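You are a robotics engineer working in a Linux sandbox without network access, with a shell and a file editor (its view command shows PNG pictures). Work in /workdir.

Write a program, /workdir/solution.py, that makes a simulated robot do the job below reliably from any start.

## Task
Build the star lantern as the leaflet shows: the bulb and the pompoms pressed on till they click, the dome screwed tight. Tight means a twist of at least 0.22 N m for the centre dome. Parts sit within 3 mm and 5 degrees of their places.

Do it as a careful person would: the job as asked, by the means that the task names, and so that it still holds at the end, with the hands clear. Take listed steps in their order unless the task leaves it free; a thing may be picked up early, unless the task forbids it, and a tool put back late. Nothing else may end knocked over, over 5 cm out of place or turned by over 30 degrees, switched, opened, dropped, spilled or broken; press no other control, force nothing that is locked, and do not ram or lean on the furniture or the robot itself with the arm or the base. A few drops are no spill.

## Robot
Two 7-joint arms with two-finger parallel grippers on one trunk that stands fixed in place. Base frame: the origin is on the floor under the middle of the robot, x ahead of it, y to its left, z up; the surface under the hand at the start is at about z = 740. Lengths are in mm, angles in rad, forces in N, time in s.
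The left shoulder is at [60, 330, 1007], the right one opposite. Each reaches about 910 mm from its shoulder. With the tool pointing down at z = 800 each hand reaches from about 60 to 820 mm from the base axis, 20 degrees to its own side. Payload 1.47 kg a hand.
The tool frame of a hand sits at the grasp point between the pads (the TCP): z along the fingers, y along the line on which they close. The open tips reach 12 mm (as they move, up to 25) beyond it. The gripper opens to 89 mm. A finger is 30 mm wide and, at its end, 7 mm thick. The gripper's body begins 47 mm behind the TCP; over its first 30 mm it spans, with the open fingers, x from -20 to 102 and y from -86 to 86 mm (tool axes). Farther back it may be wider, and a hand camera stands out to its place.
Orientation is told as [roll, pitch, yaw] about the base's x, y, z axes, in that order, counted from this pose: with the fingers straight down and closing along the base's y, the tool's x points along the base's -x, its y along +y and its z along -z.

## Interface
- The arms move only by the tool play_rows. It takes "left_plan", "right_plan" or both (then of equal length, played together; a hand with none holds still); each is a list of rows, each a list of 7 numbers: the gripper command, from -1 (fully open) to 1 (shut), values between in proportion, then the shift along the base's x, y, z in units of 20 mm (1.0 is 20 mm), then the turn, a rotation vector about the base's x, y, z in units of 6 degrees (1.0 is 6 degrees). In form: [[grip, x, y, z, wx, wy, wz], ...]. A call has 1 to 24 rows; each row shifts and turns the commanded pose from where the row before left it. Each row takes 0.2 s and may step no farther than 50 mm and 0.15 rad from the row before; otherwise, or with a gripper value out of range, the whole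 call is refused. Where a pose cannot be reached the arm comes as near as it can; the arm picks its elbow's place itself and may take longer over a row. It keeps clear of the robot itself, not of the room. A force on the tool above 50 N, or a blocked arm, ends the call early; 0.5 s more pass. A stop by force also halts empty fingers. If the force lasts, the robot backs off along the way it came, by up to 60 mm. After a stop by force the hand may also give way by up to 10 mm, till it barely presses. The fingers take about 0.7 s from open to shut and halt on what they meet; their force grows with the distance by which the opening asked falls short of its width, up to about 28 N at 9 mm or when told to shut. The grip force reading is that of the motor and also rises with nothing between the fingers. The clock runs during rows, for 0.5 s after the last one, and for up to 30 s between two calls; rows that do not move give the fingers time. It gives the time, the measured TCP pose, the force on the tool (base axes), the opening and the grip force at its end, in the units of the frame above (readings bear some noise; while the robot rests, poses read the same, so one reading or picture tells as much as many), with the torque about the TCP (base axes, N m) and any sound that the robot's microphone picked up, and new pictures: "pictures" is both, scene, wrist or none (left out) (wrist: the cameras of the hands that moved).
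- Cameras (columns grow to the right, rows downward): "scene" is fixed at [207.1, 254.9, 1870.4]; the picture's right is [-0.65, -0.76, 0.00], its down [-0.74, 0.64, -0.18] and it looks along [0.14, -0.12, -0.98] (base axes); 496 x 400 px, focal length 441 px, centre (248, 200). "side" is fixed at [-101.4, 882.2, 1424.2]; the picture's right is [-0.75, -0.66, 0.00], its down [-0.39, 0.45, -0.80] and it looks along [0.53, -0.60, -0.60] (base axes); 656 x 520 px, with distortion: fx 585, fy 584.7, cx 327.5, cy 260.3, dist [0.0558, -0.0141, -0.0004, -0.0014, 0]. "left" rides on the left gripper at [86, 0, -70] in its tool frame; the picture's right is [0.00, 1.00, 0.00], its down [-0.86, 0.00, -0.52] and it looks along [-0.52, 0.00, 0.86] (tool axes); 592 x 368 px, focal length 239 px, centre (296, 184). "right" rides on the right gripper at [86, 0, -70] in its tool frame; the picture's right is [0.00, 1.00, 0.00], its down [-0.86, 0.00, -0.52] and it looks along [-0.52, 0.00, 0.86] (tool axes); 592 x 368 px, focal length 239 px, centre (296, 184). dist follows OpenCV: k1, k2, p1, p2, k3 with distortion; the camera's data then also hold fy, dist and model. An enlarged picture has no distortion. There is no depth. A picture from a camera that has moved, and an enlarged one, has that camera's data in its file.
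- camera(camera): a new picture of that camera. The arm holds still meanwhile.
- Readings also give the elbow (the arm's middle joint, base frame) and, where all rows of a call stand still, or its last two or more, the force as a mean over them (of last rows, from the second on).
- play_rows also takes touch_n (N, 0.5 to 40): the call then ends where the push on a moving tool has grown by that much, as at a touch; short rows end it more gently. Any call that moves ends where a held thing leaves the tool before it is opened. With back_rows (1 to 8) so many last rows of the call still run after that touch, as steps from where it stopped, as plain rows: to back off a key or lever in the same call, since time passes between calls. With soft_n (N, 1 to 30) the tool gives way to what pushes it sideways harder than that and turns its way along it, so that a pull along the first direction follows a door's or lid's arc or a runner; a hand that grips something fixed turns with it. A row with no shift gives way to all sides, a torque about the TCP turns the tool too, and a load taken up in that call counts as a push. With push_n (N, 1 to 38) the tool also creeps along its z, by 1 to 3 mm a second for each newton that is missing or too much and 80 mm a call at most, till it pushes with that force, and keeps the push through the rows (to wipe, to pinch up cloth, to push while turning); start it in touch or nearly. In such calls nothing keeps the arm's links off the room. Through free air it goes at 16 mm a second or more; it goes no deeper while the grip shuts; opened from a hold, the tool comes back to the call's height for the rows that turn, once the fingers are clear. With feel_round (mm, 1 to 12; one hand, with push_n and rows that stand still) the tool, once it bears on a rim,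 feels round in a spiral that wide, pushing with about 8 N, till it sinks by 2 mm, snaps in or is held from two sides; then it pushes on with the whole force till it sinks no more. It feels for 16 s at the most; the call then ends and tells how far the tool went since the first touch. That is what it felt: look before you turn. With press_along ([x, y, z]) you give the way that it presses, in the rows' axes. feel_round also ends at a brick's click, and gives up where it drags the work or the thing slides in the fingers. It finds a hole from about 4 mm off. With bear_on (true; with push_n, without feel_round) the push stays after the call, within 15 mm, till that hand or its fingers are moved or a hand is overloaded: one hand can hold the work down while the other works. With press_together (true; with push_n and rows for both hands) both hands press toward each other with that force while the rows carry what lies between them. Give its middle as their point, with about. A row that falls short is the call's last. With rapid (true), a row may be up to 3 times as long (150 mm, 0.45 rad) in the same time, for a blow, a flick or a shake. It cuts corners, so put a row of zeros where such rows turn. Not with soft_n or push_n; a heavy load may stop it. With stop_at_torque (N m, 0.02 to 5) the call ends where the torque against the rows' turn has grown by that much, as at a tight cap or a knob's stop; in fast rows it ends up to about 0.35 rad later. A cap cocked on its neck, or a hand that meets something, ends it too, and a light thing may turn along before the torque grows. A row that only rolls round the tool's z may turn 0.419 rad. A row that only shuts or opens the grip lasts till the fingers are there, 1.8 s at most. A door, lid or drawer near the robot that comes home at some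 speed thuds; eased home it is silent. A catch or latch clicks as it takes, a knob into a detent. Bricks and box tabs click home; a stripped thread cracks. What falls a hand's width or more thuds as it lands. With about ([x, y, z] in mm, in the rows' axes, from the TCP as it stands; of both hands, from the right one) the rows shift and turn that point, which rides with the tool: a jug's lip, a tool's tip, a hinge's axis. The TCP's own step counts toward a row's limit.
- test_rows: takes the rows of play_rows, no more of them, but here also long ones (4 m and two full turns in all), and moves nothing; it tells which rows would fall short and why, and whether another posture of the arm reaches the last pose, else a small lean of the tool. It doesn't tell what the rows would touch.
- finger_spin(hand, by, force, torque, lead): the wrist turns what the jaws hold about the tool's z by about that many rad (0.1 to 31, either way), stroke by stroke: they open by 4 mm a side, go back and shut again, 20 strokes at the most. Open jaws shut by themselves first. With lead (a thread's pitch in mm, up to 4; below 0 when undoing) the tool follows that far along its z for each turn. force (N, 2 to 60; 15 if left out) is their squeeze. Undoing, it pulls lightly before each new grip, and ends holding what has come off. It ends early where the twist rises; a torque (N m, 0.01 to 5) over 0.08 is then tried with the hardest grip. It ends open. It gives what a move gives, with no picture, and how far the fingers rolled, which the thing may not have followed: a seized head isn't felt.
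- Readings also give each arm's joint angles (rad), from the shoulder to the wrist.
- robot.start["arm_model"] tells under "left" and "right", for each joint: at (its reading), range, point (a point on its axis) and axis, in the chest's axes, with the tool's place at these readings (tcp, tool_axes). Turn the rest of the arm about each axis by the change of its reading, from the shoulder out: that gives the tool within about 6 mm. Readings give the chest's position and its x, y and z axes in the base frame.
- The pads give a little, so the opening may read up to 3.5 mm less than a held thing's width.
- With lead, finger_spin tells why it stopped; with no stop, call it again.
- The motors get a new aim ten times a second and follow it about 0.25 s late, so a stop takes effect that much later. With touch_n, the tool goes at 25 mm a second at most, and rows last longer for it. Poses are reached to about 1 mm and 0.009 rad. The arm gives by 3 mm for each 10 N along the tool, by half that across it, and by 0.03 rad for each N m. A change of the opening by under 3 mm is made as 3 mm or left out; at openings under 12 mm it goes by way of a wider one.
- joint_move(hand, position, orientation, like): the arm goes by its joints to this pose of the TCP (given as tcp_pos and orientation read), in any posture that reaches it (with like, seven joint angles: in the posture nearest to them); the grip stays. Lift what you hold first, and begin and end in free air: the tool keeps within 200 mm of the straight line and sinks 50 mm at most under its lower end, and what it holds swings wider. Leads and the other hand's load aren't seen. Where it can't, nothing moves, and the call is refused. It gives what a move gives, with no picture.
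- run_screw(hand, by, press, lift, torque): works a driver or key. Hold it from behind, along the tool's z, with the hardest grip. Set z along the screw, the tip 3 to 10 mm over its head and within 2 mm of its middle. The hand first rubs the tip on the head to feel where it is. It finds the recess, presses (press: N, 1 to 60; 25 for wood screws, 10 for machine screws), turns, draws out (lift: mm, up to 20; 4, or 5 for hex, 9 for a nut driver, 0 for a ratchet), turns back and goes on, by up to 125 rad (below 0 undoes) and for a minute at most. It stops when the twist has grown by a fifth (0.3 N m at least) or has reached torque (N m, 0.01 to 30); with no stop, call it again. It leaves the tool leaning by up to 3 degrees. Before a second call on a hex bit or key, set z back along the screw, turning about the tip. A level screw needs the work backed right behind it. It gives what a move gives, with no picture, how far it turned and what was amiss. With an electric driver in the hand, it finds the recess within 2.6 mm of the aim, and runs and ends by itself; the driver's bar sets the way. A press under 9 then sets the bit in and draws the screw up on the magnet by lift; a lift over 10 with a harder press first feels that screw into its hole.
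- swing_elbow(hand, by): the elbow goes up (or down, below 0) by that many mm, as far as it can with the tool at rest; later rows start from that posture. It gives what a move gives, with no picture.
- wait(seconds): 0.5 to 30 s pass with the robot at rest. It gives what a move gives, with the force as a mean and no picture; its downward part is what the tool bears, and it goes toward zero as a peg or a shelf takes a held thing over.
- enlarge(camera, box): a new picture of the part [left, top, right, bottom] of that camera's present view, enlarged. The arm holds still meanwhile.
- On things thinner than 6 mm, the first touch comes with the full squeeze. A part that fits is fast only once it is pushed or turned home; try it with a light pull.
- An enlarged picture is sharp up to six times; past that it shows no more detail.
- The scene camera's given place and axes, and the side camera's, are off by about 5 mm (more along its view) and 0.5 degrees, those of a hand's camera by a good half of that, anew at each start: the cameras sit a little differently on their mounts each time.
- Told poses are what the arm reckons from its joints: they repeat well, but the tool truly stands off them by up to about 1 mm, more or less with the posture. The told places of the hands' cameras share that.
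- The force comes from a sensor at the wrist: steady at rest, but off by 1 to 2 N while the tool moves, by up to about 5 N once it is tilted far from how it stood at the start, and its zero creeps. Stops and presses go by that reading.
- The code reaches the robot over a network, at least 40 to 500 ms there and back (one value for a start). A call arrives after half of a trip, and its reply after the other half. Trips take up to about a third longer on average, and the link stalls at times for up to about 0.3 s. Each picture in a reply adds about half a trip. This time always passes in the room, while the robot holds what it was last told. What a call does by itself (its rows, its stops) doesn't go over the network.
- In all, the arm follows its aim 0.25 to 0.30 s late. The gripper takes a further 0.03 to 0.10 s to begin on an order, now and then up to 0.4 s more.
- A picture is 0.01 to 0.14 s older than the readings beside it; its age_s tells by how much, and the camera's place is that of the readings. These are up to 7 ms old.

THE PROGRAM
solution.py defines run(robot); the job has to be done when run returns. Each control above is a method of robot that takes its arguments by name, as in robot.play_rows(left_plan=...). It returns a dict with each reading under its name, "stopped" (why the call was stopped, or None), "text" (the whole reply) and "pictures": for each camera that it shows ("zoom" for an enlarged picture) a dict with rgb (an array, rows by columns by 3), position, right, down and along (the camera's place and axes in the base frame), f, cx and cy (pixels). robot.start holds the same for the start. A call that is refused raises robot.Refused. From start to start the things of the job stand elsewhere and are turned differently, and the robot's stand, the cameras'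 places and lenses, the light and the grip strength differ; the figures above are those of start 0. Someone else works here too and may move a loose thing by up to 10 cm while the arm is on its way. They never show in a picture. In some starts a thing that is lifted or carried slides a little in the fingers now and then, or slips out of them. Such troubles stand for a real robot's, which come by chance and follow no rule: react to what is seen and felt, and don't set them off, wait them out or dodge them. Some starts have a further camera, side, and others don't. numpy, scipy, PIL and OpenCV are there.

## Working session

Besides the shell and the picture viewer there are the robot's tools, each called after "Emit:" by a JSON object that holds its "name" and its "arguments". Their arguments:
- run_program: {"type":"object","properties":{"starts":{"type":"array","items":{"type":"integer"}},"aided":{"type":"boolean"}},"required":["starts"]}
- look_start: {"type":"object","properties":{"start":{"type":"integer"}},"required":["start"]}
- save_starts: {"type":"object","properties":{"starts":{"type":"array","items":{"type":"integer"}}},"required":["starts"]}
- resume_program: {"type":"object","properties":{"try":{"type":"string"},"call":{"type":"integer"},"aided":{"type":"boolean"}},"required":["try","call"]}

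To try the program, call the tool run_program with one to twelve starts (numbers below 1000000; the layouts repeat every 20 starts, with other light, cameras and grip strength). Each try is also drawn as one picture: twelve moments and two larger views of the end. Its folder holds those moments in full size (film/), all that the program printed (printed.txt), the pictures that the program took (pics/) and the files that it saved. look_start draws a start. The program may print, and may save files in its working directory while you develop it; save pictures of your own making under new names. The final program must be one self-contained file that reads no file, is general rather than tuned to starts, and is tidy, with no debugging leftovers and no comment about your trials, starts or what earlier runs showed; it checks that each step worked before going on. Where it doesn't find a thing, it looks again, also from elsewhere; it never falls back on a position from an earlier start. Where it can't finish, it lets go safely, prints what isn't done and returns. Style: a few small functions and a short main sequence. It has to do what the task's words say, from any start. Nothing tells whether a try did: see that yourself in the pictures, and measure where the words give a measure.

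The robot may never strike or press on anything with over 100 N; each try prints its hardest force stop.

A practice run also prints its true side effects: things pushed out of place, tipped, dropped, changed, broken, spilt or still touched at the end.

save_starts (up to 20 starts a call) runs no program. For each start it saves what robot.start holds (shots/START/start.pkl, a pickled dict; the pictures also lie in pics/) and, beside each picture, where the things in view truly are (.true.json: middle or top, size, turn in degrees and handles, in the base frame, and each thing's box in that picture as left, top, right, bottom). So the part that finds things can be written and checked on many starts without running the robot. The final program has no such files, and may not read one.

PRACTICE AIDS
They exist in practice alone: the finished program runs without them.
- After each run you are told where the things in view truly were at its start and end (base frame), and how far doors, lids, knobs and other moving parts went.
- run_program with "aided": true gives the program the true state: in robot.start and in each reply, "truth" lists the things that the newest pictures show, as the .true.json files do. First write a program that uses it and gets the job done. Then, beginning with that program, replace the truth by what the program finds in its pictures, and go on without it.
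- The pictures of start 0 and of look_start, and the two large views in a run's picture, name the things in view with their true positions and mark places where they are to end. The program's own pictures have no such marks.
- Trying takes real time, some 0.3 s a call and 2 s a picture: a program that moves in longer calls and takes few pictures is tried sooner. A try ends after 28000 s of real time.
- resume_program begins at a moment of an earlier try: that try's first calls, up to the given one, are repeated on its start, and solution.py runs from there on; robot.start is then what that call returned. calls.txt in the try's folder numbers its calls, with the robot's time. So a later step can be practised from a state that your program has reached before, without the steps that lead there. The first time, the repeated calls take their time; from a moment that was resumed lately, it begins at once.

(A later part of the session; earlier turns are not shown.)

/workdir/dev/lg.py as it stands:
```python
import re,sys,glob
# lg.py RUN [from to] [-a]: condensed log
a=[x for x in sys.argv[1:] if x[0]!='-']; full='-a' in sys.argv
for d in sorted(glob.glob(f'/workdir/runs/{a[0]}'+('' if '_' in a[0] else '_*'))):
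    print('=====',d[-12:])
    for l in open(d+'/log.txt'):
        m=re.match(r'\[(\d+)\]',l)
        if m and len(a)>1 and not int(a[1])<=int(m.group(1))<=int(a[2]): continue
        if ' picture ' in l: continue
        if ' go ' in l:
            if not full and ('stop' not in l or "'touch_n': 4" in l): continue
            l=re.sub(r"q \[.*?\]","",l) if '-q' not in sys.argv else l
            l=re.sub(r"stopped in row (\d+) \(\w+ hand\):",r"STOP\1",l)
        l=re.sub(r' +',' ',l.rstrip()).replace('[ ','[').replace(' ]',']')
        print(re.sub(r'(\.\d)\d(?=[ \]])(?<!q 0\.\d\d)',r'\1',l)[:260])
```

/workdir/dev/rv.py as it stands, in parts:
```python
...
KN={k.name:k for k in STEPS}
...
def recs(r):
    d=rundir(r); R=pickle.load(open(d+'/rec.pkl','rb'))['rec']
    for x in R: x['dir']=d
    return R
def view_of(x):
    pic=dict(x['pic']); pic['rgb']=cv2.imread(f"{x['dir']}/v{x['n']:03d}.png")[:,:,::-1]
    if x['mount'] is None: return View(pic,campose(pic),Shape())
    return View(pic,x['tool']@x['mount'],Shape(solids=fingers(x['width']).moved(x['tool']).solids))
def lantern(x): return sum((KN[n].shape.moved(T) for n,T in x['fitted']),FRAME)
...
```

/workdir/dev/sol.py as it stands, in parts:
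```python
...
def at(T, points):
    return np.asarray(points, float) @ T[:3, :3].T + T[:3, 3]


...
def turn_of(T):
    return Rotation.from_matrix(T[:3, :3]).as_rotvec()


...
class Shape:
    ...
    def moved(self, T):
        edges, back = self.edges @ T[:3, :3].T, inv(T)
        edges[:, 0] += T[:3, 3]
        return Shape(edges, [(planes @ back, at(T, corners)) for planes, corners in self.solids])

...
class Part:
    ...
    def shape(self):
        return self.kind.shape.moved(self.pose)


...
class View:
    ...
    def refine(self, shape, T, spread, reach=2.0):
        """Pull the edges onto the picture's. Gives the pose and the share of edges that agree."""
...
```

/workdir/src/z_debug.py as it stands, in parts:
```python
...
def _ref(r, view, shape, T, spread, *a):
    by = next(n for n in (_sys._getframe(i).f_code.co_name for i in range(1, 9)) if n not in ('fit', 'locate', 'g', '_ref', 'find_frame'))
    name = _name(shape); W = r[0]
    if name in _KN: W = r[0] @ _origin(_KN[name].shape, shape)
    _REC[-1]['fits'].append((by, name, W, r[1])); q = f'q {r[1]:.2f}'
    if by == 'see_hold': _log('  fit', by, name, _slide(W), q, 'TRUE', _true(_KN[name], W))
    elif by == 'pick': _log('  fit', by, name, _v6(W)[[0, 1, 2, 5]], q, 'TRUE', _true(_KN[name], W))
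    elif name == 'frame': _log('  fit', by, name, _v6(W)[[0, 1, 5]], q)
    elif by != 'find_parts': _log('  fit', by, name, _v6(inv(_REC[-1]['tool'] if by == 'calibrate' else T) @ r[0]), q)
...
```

Emit:
{"name": "run_program", "arguments": {"starts": [1,8,12], "aided": true}}

```text
start 1: the program ran to its end; ended at 3360 s after 1649 calls; force stops 1, the hardest at 51 N; side effects: none; picture: runs/016_start1/film.png
truly, at the start (base frame, mm): lantern frame middle [611.0, 157.0, 768.0], turned -90.0 degrees; star point middle [449.0, 575.0, 757.0], turned 0.0 degrees; ring arc middle [449.0, -98.0, 752.0], turned 1.0 degrees; star point middle [461.0, 489.0, 757.0], turned 4.0 degrees; ring arc middle [505.0, -97.0, 752.0], turned 1.0 degrees; star point middle [472.0, 403.0, 757.0], turned 8.0 degrees; ring arc middle [561.0, -97.0, 752.0], turned 1.0 degrees; star point middle [548.0, 591.0, 757.0], turned 12.0 degrees; ring arc middle [617.0, -96.0, 752.0], turned 1.0 degrees; star point middle [559.0, 505.0, 757.0], turned 16.0 degrees; ring arc middle [673.0, -96.0, 752.0], turned 1.0 degrees; halo disc middle [651.0, 571.0, 751.0], turned -82.0 degrees; pompom middle [447.0, -226.0, 756.0], turned -89.0 degrees; pompom middle [505.0, -225.0, 756.0], turned -89.0 degrees; pompom middle [563.0, -225.0, 756.0], turned -89.0 degrees; pompom middle [621.0, -224.0, 756.0], turned -89.0 degrees
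truly, at the end (base frame, mm): lantern frame middle [623.0, 151.0, 768.0], turned -92.0 degrees; star point middle [691.0, 148.0, 758.0], turned -2.0 degrees; ring arc middle [707.0, 79.0, 753.0], turned -38.0 degrees; star point middle [636.0, 79.0, 758.0], turned -74.0 degrees; ring arc middle [712.0, 216.0, 753.0], turned 34.0 degrees; star point middle [552.0, 110.0, 758.0], turned -146.0 degrees; ring arc middle [583.0, 264.0, 753.0], turned 106.0 degrees; star point middle [642.0, 223.0, 758.0], turned 70.0 degrees; ring arc middle [498.0, 156.0, 753.0], turned 178.0 degrees; star point middle [556.0, 198.0, 758.0], turned 141.0 degrees; ring arc middle [575.0, 42.0, 753.0], turned -110.0 degrees; halo disc middle [615.0, 152.0, 778.0], turned -85.0 degrees; pompom middle [658.0, 269.0, 773.0], turned -95.0 degrees; pompom middle [436.0, -263.0, 756.0], turned -151.0 degrees; pompom middle [517.0, 229.0, 773.0], turned -69.0 degrees; pompom middle [511.0, 82.0, 773.0], turned -115.0 degrees
the left arm did not get through
the left arm did not get through
the left arm did not get through
the fingers met something on their way to the pompom
the fingers met something on their way to the pompom
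Not fitted: 1 x pompom

start 8: the program ran to its end; ended at 800 s after 376 calls; force stops 0; side effects: none; picture: runs/016_start8/film.png
truly, at the start (base frame, mm): lantern frame middle [566.0, 117.0, 768.0], turned -98.0 degrees; star point middle [420.0, 517.0, 757.0], turned -1.0 degrees; ring arc middle [404.0, -158.0, 752.0], turned 2.0 degrees; star point middle [430.0, 430.0, 757.0], turned 3.0 degrees; ring arc middle [460.0, -156.0, 752.0], turned 2.0 degrees; star point middle [441.0, 344.0, 757.0], turned 7.0 degrees; ring arc middle [516.0, -155.0, 752.0], turned 2.0 degrees; star point middle [519.0, 532.0, 757.0], turned 11.0 degrees; ring arc middle [572.0, -153.0, 752.0], turned 2.0 degrees; star point middle [529.0, 446.0, 757.0], turned 15.0 degrees; ring arc middle [628.0, -151.0, 752.0], turned 2.0 degrees; halo disc middle [621.0, 510.0, 751.0], turned -83.0 degrees; pompom middle [405.0, -286.0, 756.0], turned -88.0 degrees; pompom middle [463.0, -284.0, 756.0], turned -88.0 degrees; pompom middle [521.0, -283.0, 756.0], turned -88.0 degrees; pompom middle [579.0, -281.0, 756.0], turned -88.0 degrees
truly, at the end (base frame, mm): lantern frame middle [572.0, 115.0, 768.0], turned -99.0 degrees; star point middle [639.0, 105.0, 758.0], turned -9.0 degrees; ring arc middle [648.0, 34.0, 753.0], turned -45.0 degrees; star point middle [576.0, 42.0, 758.0], turned -81.0 degrees; ring arc middle [669.0, 170.0, 753.0], turned 27.0 degrees; star point middle [498.0, 82.0, 758.0], turned -153.0 degrees; ring arc middle [546.0, 232.0, 753.0], turned 99.0 degrees; star point middle [599.0, 184.0, 758.0], turned 63.0 degrees; ring arc middle [449.0, 135.0, 753.0], turned 171.0 degrees; star point middle [511.0, 170.0, 758.0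], turned 135.0 degrees; ring arc middle [512.0, 12.0, 753.0], turned -117.0 degrees; halo disc middle [565.0, 116.0, 778.0], turned -77.0 degrees; pompom middle [688.0, 97.0, 773.0], turned -165.0 degrees; pompom middle [621.0, 228.0, 773.0], turned -115.0 degrees; pompom middle [476.0, 205.0, 773.0], turned -44.0 degrees; pompom middle [453.0, 60.0, 773.0], turned -120.0 degrees
The lantern is built.

start 12: the program ran to its end; ended at 713 s after 319 calls; force stops 0; side effects: none; picture: runs/016_start12/film.png
truly, at the start (base frame, mm): lantern frame middle [462.0, 275.0, 768.0], turned -96.0 degrees; star point middle [377.0, 718.0, 757.0], turned -17.0 degrees; ring arc middle [351.0, 7.0, 752.0], turned -1.0 degrees; star point middle [364.0, 632.0, 757.0], turned -13.0 degrees; ring arc middle [407.0, 5.0, 752.0], turned -1.0 degrees; star point middle [351.0, 546.0, 757.0], turned -9.0 degrees; ring arc middle [463.0, 4.0, 752.0], turned -1.0 degrees; star point middle [477.0, 705.0, 757.0], turned -5.0 degrees; ring arc middle [519.0, 3.0, 752.0], turned -1.0 degrees; star point middle [463.0, 620.0, 757.0], turned -1.0 degrees; ring arc middle [575.0, 2.0, 752.0], turned -1.0 degrees; halo disc middle [570.0, 656.0, 751.0], turned -99.0 degrees; pompom middle [346.0, -121.0, 756.0], turned -91.0 degrees; pompom middle [404.0, -123.0, 756.0], turned -91.0 degrees; pompom middle [462.0, -124.0, 756.0], turned -91.0 degrees; pompom middle [520.0, -125.0, 756.0], turned -91.0 degrees
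truly, at the end (base frame, mm): lantern frame middle [466.0, 270.0, 768.0], turned -99.0 degrees; star point middle [534.0, 260.0, 758.0], turned -9.0 degrees; ring arc middle [406.0, 167.0, 753.0], turned -117.0 degrees; star point middle [471.0, 197.0, 758.0], turned -81.0 degrees; ring arc middle [343.0, 289.0, 753.0], turned 171.0 degrees; star point middle [391.0, 237.0, 758.0], turned -153.0 degrees; ring arc middle [542.0, 189.0, 753.0], turned -45.0 degrees; star point middle [493.0, 339.0, 758.0], turned 63.0 degrees; ring arc middle [563.0, 325.0, 753.0], turned 27.0 degrees; star point middle [405.0, 325.0, 758.0], turned 135.0 degrees; ring arc middle [440.0, 387.0, 753.0], turned 99.0 degrees; halo disc middle [458.0, 271.0, 778.0], turned -107.0 degrees; pompom middle [348.0, 214.0, 773.0], turned -109.0 degrees; pompom middle [479.0, 148.0, 773.0], turned -37.0 degrees; pompom middle [582.0, 252.0, 773.0], turned -175.0 degrees; pompom middle [370.0, 359.0, 773.0], turned -77.0 degrees
The lantern is built.
```

```bash
cd /workdir; python3 dev/sm.py 016
```

```text
===== s/016_start1

[16] bulb L low1.2 F12 F20 F25 F33 snap F40
[39] star L low9.2
[55] star L low10.2
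[70] star L low10.2
[85] star L low9.9
[100] star L low8.8
[116] halo L low-0.1
[131] dome L low8.5
[164] ring L low0.3
[179] ring R low0.1
[195] ring L low11.0 low-0.4
[217] ring L low-0.3
[233] ring R low0.0
[249] pomp R low1.4 F12 snap F20
[265] pomp R low1.3 snap F12
[281] pomp L low1.7 snap F12
[298] pomp R> low0.1
[311] pomp L low1.7 snap F12
[329] pomp R> low-0.2
[341] pomp L> low0.0
[354] pomp R> low-0.0
[367] pomp L> low-0.0
[380] pomp R> low0.1
[393] pomp L> low-0.2
[406] pomp R> low0.2
[419] pomp L> low0.0
[432] pomp R> low-0.3
[445] pomp L> low-0.1
[458] pomp R> low-0.0
[471] pomp L> low0.0
[484] pomp R> low0.2
[497] pomp L> low-0.0
[510] pomp R> low0.0
[523] pomp L> low-0.0
[536] pomp R> low-0.1
[549] pomp L> low0.1
[562] pomp R> low-0.1
[575] pomp L> low-0.2
[588] pomp R> low0.1
[601] pomp L> low0.2
[614] pomp R> low-0.1
[627] pomp L> low-0.2
[640] pomp R> low-0.5
[653] pomp L> low-0.2
[666] pomp R> low-0.2
[679] pomp L> low0.2
[692] pomp R> low-0.1
[705] pomp L> low0.1
[718] pomp R> low0.1
[731] pomp L> low-0.1
[744] pomp R> low-0.0
[757] pomp L> low-0.0
[770] pomp R> low-0.1
[783] pomp L> low-0.0
[796] pomp R> low-0.2
[809] pomp L> low-0.1
[822] pomp R> low-0.2
[835] pomp L> low-0.0
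[848] pomp R> low-0.0
[861] pomp L> low0.0
[874] pomp R> low-0.1
[887] pomp L> low-0.1
[900] pomp R> low-0.1
[913] pomp L> low-0.0
[926] pomp R> low-0.1
[939] pomp L> low0.0
[952] pomp R> low-0.1
[965] pomp L> low0.1
[978] pomp R> low-0.0
[991] pomp L> low-0.0
[1004] pomp R> low0.0
[1017] pomp L> low-0.1
[1030] pomp R> low0.0
[1043] pomp L> low-0.0
[1056] pomp R> low0.2
[1069] pomp L> low-0.2
[1082] pomp R> low0.5
[1095] pomp L> low-0.2
[1108] pomp R> low-0.2
[1121] pomp L> low-0.0
[1134] pomp R> low0.0
[1147] pomp L> [1156]!! the left arm did not get through
[1172] pomp L> low0.1
[1183] pomp R> low-0.0
[1196] pomp L> low0.1
[1209] pomp R> low-0.1
[1222] pomp L> low-0.1
[1235] pomp R> low-0.3
[1248] pomp L> low-0.0
[1261] pomp R> low-0.1
[1274] pomp L> low0.1
[1287] pomp R> low0.1
[1300] pomp L> low-0.0
[1313] pomp R> low0.2
[1326] pomp L> [1335]!! the left arm did not get through
[1351] pomp L> low0.3
[1362] pomp R> low-0.6
[1375] pomp L> low0.3
[1388] pomp R> low-0.0
[1401] pomp L> low0.1
[1414] pomp R> low-0.3
[1427] pomp L> low0.2
[1440] pomp R> low0.0
[1453] pomp L> low-0.3
[1466] pomp R> low-0.1
[1479] pomp L> [1488]!! the left arm did not get through
[1504] pomp L> low4.7
[1515] pomp R> low0.2
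[1528] pomp L> low0.1
[1541] pomp R> low-0.2
[1554] pomp L> low-0.0
[1567] pomp R> low0.2
[1580] pomp L> low4.8
[1593] pomp R> low0.1
[1606] pomp L> low5.2
[1619] pomp R> [1625]!! the fingers met something on their way to the pompom
[1640] pomp R> [1646]!! the fingers met something on their way to the pompom
[1649] END cpu 324 sim 3359.8
===== /016_start12

[16] bulb L low1.6 F12 F20 F25 snap F33
[38] star L low8.9
[54] star L low9.3
[69] star L low9.2
[84] star L low9.1
[99] star L low10.0
[115] halo L low-0.2
[130] dome L low5.7
[162] ring L low0.1
[177] ring L low0.0
[192] ring L low0.1
[207] ring L low-0.2
[222] ring L low11.3 low0.3
[242] pomp L low0.9 snap F12
[258] pomp L low1.6 snap F12
[274] pomp L snap low0.0
[288] pomp L low1.4 snap F12
[303] pomp L low1.4 snap F12
[319] END cpu 62 sim 713.2
===== s/016_start8

[16] bulb L low1.2 F12 F20 F25 snap F33
[38] star L low9.4
[55] star L low9.9
[70] star L low9.3
[85] star L low10.8
[100] star L low10.1
[116] halo L low-0.1
[131] dome L low5.7
[163] ring R low-1.7
[179] ring L low-0.5
[195] ring R low-0.2
[211] ring L low-2.2
[227] ring L low13.7 low11.8 low-0.1
[254] pomp R low1.1 F12 snap F20
[271] pomp R low1.6 snap F12
[287] pomp R low1.3 snap F12
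[303] pomp R> low0.0
[315] pomp L low5.8 low1.5 snap F12
[339] pomp R> low-0.1
[351] pomp L low6.3 low1.1 snap F12
[376] END cpu 67 sim 800.0
```

```bash
cd /workdir; python3 dev/lg.py 016_start1 16 38 -a | cut -c1-200;  python3 dev/lg.py 016_start1 131 165 -a | cut -c1-200; python3 dev/lg.py 016_start1 1150 1157 -a -q | cut -c1-260
```

```text
===== s/016_start1
[16] fit <genexpr> bulb [0.2 -0.5 0. -0. 0. 0.] q 0.89
[16] fit <genexpr> bulb [-1.7 0.4 -0. 0. 0. 0.] q 0.19
[16] fit <genexpr> bulb [0.8 0.9 0. 0. 0. 0.] q 0.43
[16] fit <genexpr> bulb [0.1 -0.5 -0. -0. 0. 0.] q 0.41
[16] fit <genexpr> bulb [0.4 -0.4 0. -0. 0. 0.] q 0.36
[16] fit <genexpr> bulb [-1.2 -0.3 -0. -0. 0. 0.] q 0.35
[16] fit <genexpr> bulb [-1.7 -0.6 -0. -0. -0. -0.] q 0.36
[16] fit <genexpr> bulb [1.0 -1.3 0. 0. 0. 0.] q 0.00
[16] fit <genexpr> bulb [0.4 -1.0 -0. 0. 0. 0.] q 0.34
[16] fit <genexpr> bulb [-1.6 0.3 -0. 0. -0. -0.] q 0.35
[16] fit <genexpr> bulb [0.3 -0.5 -0. 0. 0. 0.] q 0.00
[16] fit <genexpr> bulb [-0.7 -0.2 0. 0. 0. -0.] q 0.42
[16] fit <genexpr> bulb [-1.3 0.0 0. 0. 0. 0.] q 0.49
[16] fit <genexpr> bulb [0.2 -0.1 -0. -0. 0. 0.] q 0.44
[16] fit <genexpr> bulb [-0.2 -0.5 0. -0. -0. 0.] q 0.11
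[16] fit <genexpr> star point [-0.3 -0.3 -0. 0. -0. 0.0] q 0.77
[16] fit <genexpr> star point [-0.3 0.3 -0. -0. 0. -0.6] q 0.77
[16] fit <genexpr> star point [-0.1 -0.1 -0. -0. 0. -0.1] q 0.80
[16] fit <genexpr> star point [-0.4 0.3 -0. 0. 0. 0.4] q 0.81
[16] fit <genexpr> star point [-0.3 -0.1 0. -0. -0. -0.6] q 0.79
[16] fit <genexpr> halo disc [-0.2 0.1 0. -0. -0. 0.] q 0.22
[16] fit <genexpr> halo disc [-0.0 -0.4 0. -0. -0. -0.] q 0.81
[16] fit <genexpr> dome [0.2 -0.3 0. -0. -0. -0.] q 0.88
[16] fit <genexpr> dome [-0.8 -0.5 -0. 0. 0. 0.] q 0.61
[16] fit <genexpr> dome [-0.9 -0.7 0. 0. 0. 0.] q 0.39
[16] fit <genexpr> ring arc [1.5 1.4 -0. -0. 0. -0.2] q 0.40
[16] fit <genexpr> ring arc [0.4 -1.4 -0. 0. 0. 0.1] q 0.41
[16] fit <genexpr> pompom [-1.1 -0.2 -0. -0. 0. -0.] q 0.54
[16] fit <genexpr> pompom [-0.4 -0.0 -0. -0. -0. 0.] q 0.45
[16] SURVEY bu0.89@562,412 do0.88@672,444 ha0.81@655,569 st0.81@551,590 st0.80@474,401 st0.79@562,504 st0.77@463,488 st0.77@452,574 po0.89@680,-222 po0.88@622,-223 po0.87@448,-225 po0.86@506,-225 po0.
[16] PLAN bulb left [561.9 411.9 759.9] -> seat [0. 0. 62.9] t 35.8
[17] go l at [562.8 410.8 870.] wr 336 err [0.8 -1.1 0. -0.1 -0.0 0.1] F [0.5, 0.2, 0.1] Tz -0.0 w 45.2
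[18] fit <genexpr> bulb [-0.6 -0.2 0. 0. -0. 0.] q 0.85
[19] go l at [559.6 414.7 845.7] wr 335 err [0.0 1.2 0.6 -0. -0. 0.1] F [0.2, 0.3, 0.3] Tz -0.0 w 45.2
[20] go l {'touch_n': 6} at [558.6 413.5 780.3] wr 335 err [-0.9 0.0 -0.7 -0.0 0.1 -0.3] F [0.2, 0.2, 0.2] Tz 0.0 w 45.2
[22] go l at [558.8 413.2 842.2] wr 335 err [-0.2 -0.4 0.2 -0.0 -0.1 -0.] F [0.3, 0.2, -0.3] Tz 0.0 w 16.0
[23] go l at [608.1 155.9 841.9] wr 333 err [0.5 0.1 -0.1 0.1 0.1 0.1] F [-0.1, 0.0, 0.0] Tz -0.0 w 16.0
[24] fit <genexpr> bulb [-0.0 0.0 -0. 0. -0. 0.] q 0.85
[24] fit <genexpr> bulb [0.0 0.0 -0.1 0. -0.2 -0.] q 0.85
[25] fit <genexpr> frame [603.7 156.0 0.0] q 0.68
[26] go l at [603. 156.2 840.4] wr 333 err [-0.6 0.1 0.5 0. 0. -0.0] F [0.2, 0.4, 0.4] Tz 0.0 w 16.0
[27] go l {'touch_n': 4} at [603.9 155.6 824.2] wr 333 err [0.2 -0.5 4.7 0.0 0.0 -0.0] F [0.2, 0.1, 0.7] Tz 0.0 w 16.0 STOP11 the force on the tool changed by as much as was asked; the commanded pose 
[27] lowered to 1.2
[28] go l {'touch_n': 12} at [605.5 156.1 824.] wr 333 err [1.6 0.5 9.8 0. 0. 0.0] F [0.0, 0.1, 1.0] Tz 0.0 w 16.0 STOP11 the force on the tool changed by as much as was asked; the commanded pose now 
[29] go l {'touch_n': 20} at [605.7 155.4 824.] wr 333 err [0.2 -0.7 10. -0.0 -0.3 -0.0] F [-4.9, 1.4, 16.8] Tz -0.0 w 16.0
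[31] go l at [602.3 156.1 841.1] wr 333 err [-1.6 0.5 -10.1 -0.2 0.3 -0.0] F [0.3, 0.1, 0.3] Tz 0.0 w 44.8
[33] go l {'touch_n': 25} at [605.8 155.2 843.4] wr 333 err [1.9 -0.4 18.1 -0.1 -0.4 -0.1] F [-0.6, 0.4, 2.6] Tz 0.0 w 0.0 STOP14 the force on the tool changed by as much as was asked; the commanded p
[34] go l {'touch_n': 33} at [607.7 154. 842.2] wr 333 err [3.8 -1.6 16.9 -0.2 -0.8 -0.1] F [-8.2, 3.9, 29.4] Tz -0.0 w 0.0
[35] HEARD snap
[35] go l {'touch_n': 40} at [608.4 153.9 842.2] wr 333 err [4.5 -1.7 16.9 0.0 -0.6 0.4] F [-1.0, 0.4, 4.2] Tz 0.0 w 0.0 STOP14 the force on the tool passed its limit at 51 N (the readings are from af
[36] go l at [603.8 155.6 849.2] wr 333 err [-0.1 0. -2.0 0.0 -0.0 -0.] F [0.1, -0.2, 0.1] Tz -0.0 w 0.0 STOP2 the held thing left the tool; the commanded pose is now the measured one
[38] go l at [603.5 156. 869.8] wr 333 err [-0.1 0.4 -0.2 -0.0 -0.0 -0.] F [0.2, 0.0, -0.2] Tz -0.0 w 44.8
===== s/016_start1
[131] fit <genexpr> frame [610.3 152.4 0.1] q 0.71
[131] fit <genexpr> halo disc [0.2 -0.0 -0.1 -0.2 -0.0 -0.] q 0.87
[131] PLAN dome left [671.8 444.2 767.4] -> seat [0. 0. 69.2] t 249.3
[132] go l at [672.6 443.5 869.1] wr 289 err [0.7 -0.7 -0.9 -0.1 0.2 -0.1] F [0.2, 0.0, 0.1] Tz 0.0 w 68.8
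[133] fit <genexpr> dome [-0. -0.0 0. -0. -0. -0.] q 0.84
[134] go l at [668.8 445.3 831.3] wr 289 err [1.2 -0.2 1.3 0.0 -0.1 -0.1] F [0.3, 0.3, 0.0] Tz -0.0 w 68.8
[135] go l {'touch_n': 6} at [667.4 445.7 779.6] wr 289 err [-0.1 0.2 -1.4 0.0 -0.1 -0.1] F [0.5, 0.1, 0.1] Tz -0.0 w 68.8
[137] go l at [666.2 446.2 863.9] wr 290 err [-1. 0.4 -0.5 -0. -0. -0.] F [0.3, 0.1, -0.4] Tz 0.0 w 47.9
[138] go l at [610.7 152.4 863.6] wr 318 err [0.3 -0.0 -0.8 -0.2 0.1 -0.3] F [0.7, 0.0, -0.3] Tz -0.0 w 47.9
[139] fit <genexpr> dome [0.1 0. 0. 0. 0. 0.] q 0.73
[139] fit <genexpr> dome [0.0 0.0 0.1 0. 0.1 0.] q 0.74
[140] fit <genexpr> frame [611.1 153.0 0.1] q 0.72
[141] go l at [611. 152.3 862.4] wr 318 err [-0.2 -0.5 0.8 0.0 -0.1 0.1] F [0.5, -0.5, -0.4] Tz 0.0 w 47.9
[142] go l {'touch_n': 4} at [611.6 152.4 829.9] wr 318 err [0.3 -0.4 7.5 0.0 -0.1 0.1] F [0.9, 0.2, -0.6] Tz -0.0 w 47.9 STOP20 the force on the tool changed by as much as was asked; the commanded po
[142] lowered to 8.5
[144] go l at [611. 152.9 829.2] wr 330 err [-0.1 -0.1 -0.7 -0.1 0.2 -0.0] F [0.4, -0.2, -0.2] Tz 0.0 w 66.1
[147] play {'push_n': 6, 'stop_at_torque': 0.07} 33 [611.8 152.1 826.9] 65.0 [0.7, -0.1, 4.1] [0.06, 0.24, 0.0]
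[150] go l at [611.7 152.8 826.7] wr 330 err [-0.1 0.7 -0.2 0.2 -0.0 0.2] F [0.4, 0.2, -0.3] Tz 0.0 w 65.4
[153] play {'push_n': 6, 'stop_at_torque': 0.07} 33 [610.9 151.7 823.9] 65.7 [-1.6, -0.2, 6.2] [0.11, 0.22, 0.0]
[156] go l at [611. 153.2 820.] wr 330 err [0.1 1.5 -3.9 0.0 -0.0 0.0] F [0.4, 0.0, -0.1] Tz -0.0 w 65.7
[159] play {'push_n': 6, 'stop_at_torque': 0.07} 33 [612.3 151.9 818.4] 119.0 [0.6, -0.6, 0.3] [0.02, 0.31, -0.0] stopped in row 4 (left hand): the torque grew by the amount asked; the commanded pose 
[160] play {'push_n': 15} 6 [614.2 151.2 818.3] 119.1 [-2.9, 2.6, 15.7] [-0.01, 0.36, -0.0]
[161] play {'push_n': 15, 'stop_at_torque': 0.32} 22 [614.2 151. 818.2] 118.7 [0.3, -0.1, 0.5] [0.01, -0.03, -0.1] stopped in row 4 (left hand): the torque grew by the amount asked; the commanded pose
[163] go l at [614.9 151.2 870.5] wr 119 err [0.6 0.2 0.5 0.0 -0.1 0.] F [0.8, 0.2, 0.1] Tz -0.0 w 69.9
[164] fit <genexpr> frame [614.4 152.3 -1.6] q 0.62
[164] fit <genexpr> dome [0. -0.6 -0.2 0.1 0.1 0.] q 0.67
[164] PLAN ring arc left [560.1 -95.2 752.3] -> seat [-36. 110.8 13.3] t 334.5
[165] go l at [568.2 -94.8 868.8] wr 131 err [0.2 0.3 -1.2 0.2 0. 0.2] F [0.4, 0.0, -0.3] Tz -0.0 w 39.9
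===== s/016_start1
[1150] go l at [463.7 -48.1 871.6] wr 133 err [0.9 0.5 1.6 0.2 -0.2 -0.1] F [-0.2, -0.6, -0.5] Tz -0.0 w 44.8 q [3. -0.7 -2. 1.8 -0.7 1.1 -0.4]
[1151] fit <genexpr> pompom [-0.5 -0.0 0. -0. -0. -0.] q 0.85
[1152] go l at [462.7 -48.2 829.5] wr 134 err [-0.8 -0.7 -0.5 -0.1 0.1 0.3] F [-0.1, -0.8, -0.5] Tz -0.0 w 44.8 q [3. -0.8 -2. 1.8 -0.8 1.1 -0.3]
[1153] go l {'touch_n': 6} at [464.3 -47.6 771.7] wr 133 err [0.7 -0.1 -0. -0. 0.2 -0.1] F [-0.3, -0.7, -0.5] Tz -0.0 w 44.8 q [3. -0.9 -2.1 1.8 -0.9 1. -0.2]
[1155] go l at [464. -46.9 787.7] wr 133 err [-0.5 0.5 -0.2 0. 0. -0.] F [0.0, -0.9, -0.5] Tz -0.0 w 24.3 q [3. -0.9 -2.1 1.8 -0.9 1. -0.2]
[1156] go l at [456.4 -112.7 787.9] wr 138 err [16.4 137.5 0. -0.2 -0.2 0.0] F [0.5, -0.7, -0.5] Tz -0.0 w 24.3 q [3.1 -1.5 -1.5 1.6 -1.5 1.6 -0.1]
[1156] SETBACK the left arm did not get through
[1157] go l {'touch_n': 4} at [455.8 -112.8 771.9] wr 138 err [-0.6 -0.1 7. -0. 0.0 -0.] F [0.1, -0.8, -0.1] Tz -0.0 w 24.3 q [3.1 -1.6 -1.6 1.6 -1.6 1.6 -0.1] STOP8 the force on the tool changed by as much as was asked; the commanded pose now lies on the row'
```

```bash
cd /workdir; sed -i "s/'_ref', 'find_frame'))/'_ref', 'find_frame', '<genexpr>'))/" src/z_debug.py; python3 dev/lg.py 016_start1 203 216 -a | cut -c1-170;  python3 dev/lg.py 016_start8 235 252 -a | cut -c1-170; python3 dev/lg.py 016_start8 323 336 -a | cut -c1-170; grep ' go l' runs/016_start12/log.txt | grep -o 'q \[.*\]' | awk 'NR%12==0'
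```

```text
===== s/016_start1
[203] go l at [716.2 222.3 871.8] wr 314 err [-0.0 -1.1 0.6 -0.0 -0.0 0.1] F [0.6, 0.4, -0.4] Tz -0.0 w 17.9
[204] go l {'touch_n': 6} at [715.7 223.8 815.] wr 314 err [-0.5 0.3 0.1 -0.1 0.0 0.1] F [0.7, 0.2, -0.3] Tz -0.0 w 17.9
[205] fit <genexpr> ring arc [-0.2 0.0 -0. -0. -0. 0.0] q 0.80
[205] fit <genexpr> ring arc [-0.0 0.0 -0.3 0. -0.0 -0.0] q 0.84
[206] fit <genexpr> frame [614.6 151.7 -2.0] q 0.69
[207] go l at [717.8 221.4 812.4] wr 313 err [0.5 0.1 -0.6 0.1 0.2 -0.0] F [0.5, 0.2, -0.9] Tz -0.0 w 17.9
[208] go l {'touch_n': 4} at [717.5 221.7 784.6] wr 313 err [0.2 0.4 16. 0.1 0.3 -0.0] F [-0.1, -0.1, -0.7] Tz 0.0 w 17.9 STOP17 the force on the tool changed by as much 
[208] lowered to 11.0
[209] go l at [717. 221.7 815.9] wr 313 err [-0.5 0. 1. 0.0 -0.1 -0.] F [0.5, 0.2, -0.9] Tz -0.0 w 17.9
[210] go l at [717.6 221.2 814.9] wr 313 err [0.3 -0.0 -0. -0.1 -0.1 -0.0] F [0.2, 0.1, -0.8] Tz -0.0 w 17.9
[211] fit <genexpr> ring arc [-0.3 0.1 -0. -0. -0. 0.0] q 0.79
[211] fit <genexpr> ring arc [-0.1 0.0 -0.3 0. 0.2 -0.1] q 0.83
[212] fit <genexpr> frame [614.3 151.1 -2.2] q 0.66
[213] go l at [717.1 220.6 812.3] wr 313 err [0.0 0.2 -0.6 -0.1 -0.1 0.1] F [0.7, 0.3, -0.8] Tz -0.0 w 17.9
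[214] go l {'touch_n': 4} at [717.2 220.1 773.2] wr 313 err [0.1 -0.2 4.6 0.1 0.2 0.1] F [0.5, 0.5, 0.0] Tz -0.0 w 17.9 STOP22 the force on the tool changed by as much as
[214] lowered to -0.4
[216] go l at [716.8 220.8 869.8] wr 313 err [-0.4 0.7 -0.2 0.0 -0.1 -0.] F [0.3, 0.1, -0.9] Tz -0.0 w 39.9
===== s/016_start8
[235] go l at [649.2 29. 815.] wr 73 err [-0.3 0.6 -0.2 -0.2 -0.4 0.0] F [0.1, 0.0, -0.4] Tz 0.0 w 17.9
[236] fit <genexpr> ring arc [0.3 0.0 0. -0. -0. -0.0] q 0.65
[236] fit <genexpr> ring arc [-0.0 0.0 -0.3 0. 0.1 0.0] q 0.70
[237] fit <genexpr> frame [561.1 113.2 -7.8] q 0.48
[238] go l at [650.5 26.8 812.7] wr 72 err [-0.2 -0.5 -0.3 0.2 0.5 -0.3] F [-0.3, -0.1, -0.3] Tz 0.0 w 17.9
[239] go l {'touch_n': 4} at [650.4 27. 787.6] wr 73 err [-0.3 -0.3 18.7 -0.1 0.1 0.1] F [-0.5, -0.1, 0.8] Tz 0.0 w 17.9 STOP16 the force on the tool changed by as much a
[239] lowered to 13.7
[240] go l at [650.8 26.6 815.4] wr 73 err [0.4 -0.4 0.2 0.0 -0.0 -0.] F [-0.3, -0.4, -0.3] Tz 0.0 w 17.9
[241] go l at [649.7 27.2 815.1] wr 73 err [-1.0 -0.1 -0.1 -0.0 0.0 0.1] F [-0.4, -0.2, -0.3] Tz 0.0 w 17.9
[242] fit <genexpr> ring arc [0.3 0.0 0. -0. -0. -0.0] q 0.64
[242] fit <genexpr> ring arc [-0.0 -0.0 -0.4 -0. -0.0 0.0] q 0.69
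[243] fit <genexpr> frame [559.7 114.3 -8.1] q 0.50
[244] go l at [649.6 28.8 813.2] wr 72 err [0.6 0.6 0.1 -0.0 0.0 -0.0] F [-0.2, 0.0, -0.5] Tz 0.0 w 17.9
[245] go l {'touch_n': 4} at [649.6 28.9 785.7] wr 72 err [0.6 0.7 16.8 -0.0 0.0 -0.0] F [-0.4, -0.2, -0.9] Tz 0.0 w 17.9 STOP17 the force on the tool changed by as much 
[245] lowered to 11.8
[246] go l at [649.7 28.5 815.5] wr 72 err [0.1 -0.4 0.3 0.0 -0.0 0.1] F [0.0, -0.2, -0.8] Tz 0.0 w 17.9
[247] go l at [649.2 27.7 815.1] wr 73 err [0.2 -0.4 -0.1 -0.0 0.0 0.0] F [-0.2, -0.2, -0.8] Tz 0.0 w 17.9
[248] fit <genexpr> ring arc [0.4 0.0 0. -0. -0. -0.0] q 0.64
[248] fit <genexpr> ring arc [-0.4 0.0 0.0 -0. -0. 0.0] q 0.68
[249] fit <genexpr> frame [560.9 113.4 -7.7] q 0.53
[250] go l at [650.7 28.2 812.9] wr 72 err [-0.0 0.4 -0.2 -0.0 0.0 -0.3] F [-0.1, -0.1, -0.3] Tz 0.0 w 17.9
[251] go l {'touch_n': 4} at [650.4 28.3 773.8] wr 73 err [-0.3 0.5 4.9 0.0 0.0 0.0] F [-0.4, -0.3, 0.2] Tz 0.0 w 17.9 STOP23 the force on the tool changed by as much as 
[251] lowered to -0.1
===== s/016_start8
[323] go l at [402.6 -156. 868.2] wr 147 err [-0.5 -0.5 -0.6 -0. -0. 0.] F [0.0, -0.3, -0.6] Tz 0.0 w 25.0
[324] go l at [617.8 228.6 867.3] wr 89 err [0.3 -0.1 -1.5 -0.1 -0.1 0.2] F [-0.5, 0.1, -0.6] Tz 0.0 w 25.0
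[325] go l {'touch_n': 6} at [617. 228.2 806.3] wr 89 err [-0.4 -0.5 0.7 -0.1 -0.0 0.2] F [-0.1, -0.3, -0.1] Tz 0.0 w 25.0
[326] fit <genexpr> pompom [-0.0 0.0 0. -0. -0. 0.] q 0.79
[326] fit <genexpr> pompom [-0.5 -0. 0.9 0. -0.0 0.] q 0.90
[327] fit <genexpr> frame [561.4 116.4 -8.4] q 0.52
[328] go l at [618.1 231. 805.4] wr 89 err [0.5 -0.0 1.1 0.4 0.0 -0.1] F [-0.2, 0.0, -0.4] Tz 0.0 w 25.0
[329] go l {'touch_n': 4} at [618.4 231.6 793.4] wr 88 err [0.8 0.5 9.5 0.0 0.2 -0.1] F [-0.2, -0.1, -0.2] Tz 0.0 w 25.0 STOP8 the force on the tool changed by as much as
[329] lowered to 5.8
[330] go l at [618.5 231.6 806.2] wr 88 err [0.1 0. 0.3 -0.0 -0.1 -0.1] F [0.1, -0.1, -0.2] Tz 0.0 w 25.0
[331] go l at [618.4 230.8 805.3] wr 74 err [0.2 -0.0 -0.5 -0.1 0.0 0.0] F [-0.1, 0.3, 0.2] Tz 0.0 w 25.0
[332] fit <genexpr> pompom [0.1 0.0 0. -0. -0. 0.] q 0.85
[332] fit <genexpr> pompom [-0.2 0. -0.1 0. -0.3 -0.] q 0.89
[333] fit <genexpr> frame [561.9 116.8 -8.3] q 0.62
[334] go l at [617.2 230. 803.9] wr 74 err [-0.8 0.0 0.6 -0.1 -0.1 -0.2] F [0.0, -0.3, -0.3] Tz 0.0 w 25.0
[335] go l {'touch_n': 4} at [617.9 229.4 788.9] wr 74 err [-0.1 -0.5 5.3 -0.1 -0.0 0.2] F [-0.1, -0.1, 0.3] Tz 0.0 w 25.0 STOP11 the force on the tool changed by as much
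[335] lowered to 1.5
[336] HEARD snap
[336] go l {'touch_n': 12} at [619.1 229.2 787.4] wr 74 err [1.2 -0.2 8.5 0.2 0.1 -0.] F [-0.4, -0.2, 0.0] Tz 0.0 w 25.0 STOP11 the force on the tool changed by as much a
q [ 0.1 -0.   0.1  2.5  0.   0.6  2.6]
q [ 0.1  0.1 -0.1  2.4  0.   0.6 -0.5]
q [-0.3  0.2 -0.4  2.1  0.1  0.9 -2.3]
q [ 0.2  0.  -1.   2.4  0.1  0.8 -2.6]
q [-0.1 -0.1  0.4  2.7  0.1  0.6  2.3]
q [-0.3  0.4 -0.1  2.   0.   0.8  1.2]
q [ 0.3  0.8  0.3  1.6 -0.3  0.9 -0.9]
q [-0.   0.3  0.   2.1  0.   0.7  2.1]
q [ 0.   0.2  0.7  2.1 -0.2  0.9 -0.7]
q [-1.2 -0.4  2.   2.3  0.5  0.7  2. ]
q [-2.1 -1.   2.5  1.   0.5  1.3 -1.1]
q [-2.1  0.5  1.9  2.8 -0.8  0.7 -0.8]
q [-2.4 -0.4  2.5  1.9  0.3  0.9 -2.8]
q [-1.6 -0.6  2.5  2.   0.5  0.7 -1.2]
```

```bash
cd /workdir/dev; cat > t7.py <<'E'
from rv import *
for r in sys.argv[1:]:
    R=recs(r); E=[]
    for a,b,c in zip(R,R[1:],R[2:]):
        if not(a['by']=='see_hold' and b['by']=='track_frame' and c['by']=='track_frame') or b['n']>400: continue
        kind=KN[b['cur'][0]]; seat=b['cur'][3]; tgt=at(seat,kind.middle); v=view_of(b); v.screen+=kind.shape.moved(a['fits'][0][2]); L=lantern(b)
        F,q=b['fits'][0][2:]; X,q2=v.refine(L,F,(2,2,1.5,.008,.008,.01),1.2)
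        t=[np.array(t['centre']) for t in c['truth'] if t['name']==kind.name]; m=at(F,tgt); t=min(t,key=lambda p:norm(p-m)) if t else None
        if t is None or norm(t-m)>8: continue
        Rt=b['tool'][:3,:3]; e1=(m-t)@Rt; e2=(at(X,tgt)-t)@Rt; E.append(np.r_[e1[:2],e2[:2]])
        if '-v' in r or 1: print(b['n'],b['side'][0],kind.name[:4],f'{q:.2f} {q2:.2f}',e1[:2].round(1),e2[:2].round(1),'dz,tilt(tool)',np.r_[at(X,tgt)[2]-m[2],np.degrees(turn_of(X@inv(F))@Rt)].round(1))
    E=np.array(E); print(r,'mean',E.mean(0),'rms',np.sqrt((E**2).mean(0)))
E
python3 t7.py 016_start8 016_start1 016_start12
```

```text
50 l star 0.62 0.68 [-0.8 -1.1] [-0.8 -0.8] dz,tilt(tool) [-0.   0.3 -0.2  0.1]
65 l star 0.69 0.71 [-0.5 -0. ] [-0.5  0.1] dz,tilt(tool) [-0.1  0.2 -0.2  0.1]
80 l star 0.61 0.72 [-1.  -0.9] [-1.3 -0.4] dz,tilt(tool) [-0.8  0.3 -0.2  0.1]
95 l star 0.67 0.68 [-0.5 -0.9] [-0.6 -0.7] dz,tilt(tool) [-0.3 -0.  -0.1  0. ]
111 l star 0.64 0.66 [1.2 0.1] [1.2 0.2] dz,tilt(tool) [0.1 0.2 0.1 0. ]
125 l halo 0.67 0.68 [ 0.7 -0.9] [ 0.7 -0.8] dz,tilt(tool) [-0.   0.2  0.   0. ]
174 r ring 0.63 0.65 [0.3 0.6] [-0.1  1.1] dz,tilt(tool) [-1.1 -0.3 -0.2  0.1]
190 l ring 0.62 0.68 [-1.2 -0.2] [-1.7  0.5] dz,tilt(tool) [-0.7  0.3 -0.4  0.2]
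206 r ring 0.63 0.67 [-0.3  0.7] [-0.6  1.1] dz,tilt(tool) [-0.3  0.3 -0.4  0.1]
222 l ring 0.62 0.66 [ 0.8 -1.7] [ 0.2 -2.7] dz,tilt(tool) [-1.8  0.5 -0.2 -0.1]
249 l ring 0.53 0.58 [ 1.4 -0.1] [0.6 1.2] dz,tilt(tool) [-2.1 -0.2 -0.4  0.2]
281 r pomp 0.64 0.65 [-1.5 -0.7] [-1.6 -0.6] dz,tilt(tool) [-0.   0.2 -0.1  0. ]
297 r pomp 0.44 0.49 [-0.4 -0.9] [-1.2 -0.2] dz,tilt(tool) [-1.   0.1 -0.3  0. ]
333 l pomp 0.62 0.67 [0.3 2.7] [0.  2.7] dz,tilt(tool) [-0.9  0.1  0.4  0.1]
369 l pomp 0.54 0.60 [2.  0.6] [1.5 0.8] dz,tilt(tool) [-0.9  0.3  0.4 -0.1]
016_start8 mean [ 0.03 -0.2  -0.28  0.11] rms [1.   1.04 0.98 1.21]
50 l star 0.62 0.75 [-0.1  0.2] [0.  0.7] dz,tilt(tool) [-0.1  0.4 -0.4  0.2]
65 l star 0.66 0.78 [-0.1  0.4] [-0.2  0.8] dz,tilt(tool) [-0.3  0.3 -0.6  0.1]
80 l star 0.63 0.78 [-0.7 -1.5] [-0.9 -1. ] dz,tilt(tool) [-0.9  0.3 -0.4  0.1]
95 l star 0.62 0.72 [ 0.4 -0.5] [ 0.1 -0.1] dz,tilt(tool) [-1.   0.2 -0.4  0.1]
111 l star 0.68 0.73 [ 0.2 -1.2] [ 0.1 -0.9] dz,tilt(tool) [-0.4  0.2 -0.3  0.1]
125 l halo 0.68 0.76 [ 0.9 -0.1] [0.8 0.1] dz,tilt(tool) [-0.9  0.2 -0.4  0.1]
174 l ring 0.68 0.71 [-1.3 -0.1] [-1.6  0.3] dz,tilt(tool) [-0.3  0.3 -0.3  0.1]
190 r ring 0.61 0.66 [0.9 0.2] [0.2 0.9] dz,tilt(tool) [-0.8  0.2 -0.4  0.1]
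212 l ring 0.66 0.72 [ 0.4 -0.8] [ 0.4 -0.7] dz,tilt(tool) [ 0.3 -0.2 -0.6 -0.1]
228 l ring 0.63 0.68 [0.1 1.1] [-0.1  1.9] dz,tilt(tool) [-1.3 -0.1 -0.6  0.5]
244 r ring 0.59 0.64 [ 0.5 -1.1] [-0.1 -0.2] dz,tilt(tool) [-1.5 -0.1 -0.4  0.1]
275 r pomp 0.60 0.69 [-0.7 -0.3] [-0.3 -1. ] dz,tilt(tool) [ 0.2 -0.5  0.   0.2]
292 l pomp 0.68 0.69 [0.  0.7] [0.2 0.6] dz,tilt(tool) [ 0.4 -0.1 -0.4  0. ]
323 l pomp 0.66 0.72 [-0.7  0.6] [-0.7  0.8] dz,tilt(tool) [ 0.2  0.3 -0.4  0.1]
016_start1 mean [-0.   -0.17 -0.15  0.15] rms [0.62 0.75 0.6  0.84]
49 l star 0.70 0.76 [-1.  -1.1] [-1.  -1.4] dz,tilt(tool) [ 0.1 -0.3 -0.  -0. ]
64 l star 0.66 0.75 [ 0.3 -0.2] [ 0.2 -0.6] dz,tilt(tool) [ 0.  -0.4  0.2 -0.1]
79 l star 0.73 0.74 [ 0.1 -2.6] [ 0.  -2.6] dz,tilt(tool) [-0.2 -0.2  0.2 -0. ]
94 l star 0.70 0.75 [ 1.1 -0.5] [ 0.9 -0.7] dz,tilt(tool) [-0.1 -0.3  0.3 -0.1]
110 l star 0.69 0.73 [ 1.3 -0.6] [ 1.1 -0.6] dz,tilt(tool) [-0.4 -0.2  0.3 -0.1]
124 l halo 0.69 0.73 [-0.3 -1.7] [-0.3 -1.9] dz,tilt(tool) [-0.2 -0.3  0.2 -0. ]
172 l ring 0.72 0.75 [-0.5  0.6] [-0.3  0.4] dz,tilt(tool) [-0.  -0.3  0.1 -0. ]
187 l ring 0.73 0.77 [ 0.8 -0.6] [ 0.7 -0.7] dz,tilt(tool) [ 0.5 -0.5  0.1 -0. ]
202 l ring 0.72 0.74 [0.7 0.6] [0.8 0.5] dz,tilt(tool) [-0.1 -0.3  0.2 -0.1]
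217 l ring 0.73 0.76 [ 0.3 -1.3] [ 0.3 -1.2] dz,tilt(tool) [-0.8 -0.5  0.   0. ]
237 l ring 0.70 0.71 [0.1 0. ] [-0.1 -0.4] dz,tilt(tool) [-0.5 -0.1 -0.2 -0.1]
268 l pomp 0.69 0.72 [-0.8  0.4] [-0.7  0.1] dz,tilt(tool) [ 0.4 -0.5 -0.  -0.1]
283 l pomp 0.58 0.67 [-1.1  0.8] [-0.7  0.8] dz,tilt(tool) [ 1.  -0.  -0.3 -0.1]
297 l pomp 0.52 0.52 [0.1 2. ] [-0.3  1.8] dz,tilt(tool) [-0.4 -0.3 -0.  -0.1]
312 l pomp 0.54 0.65 [0.  1.8] [0.6 0.7] dz,tilt(tool) [ 0.5 -0.6 -0.1 -0.4]
016_start12 mean [ 0.08 -0.17  0.09 -0.39] rms [0.7  1.22 0.63 1.17]
```

```bash
cd /workdir/dev; python3 rv.py 016_start8 237 297 327 236
```

```text
(no output)
```

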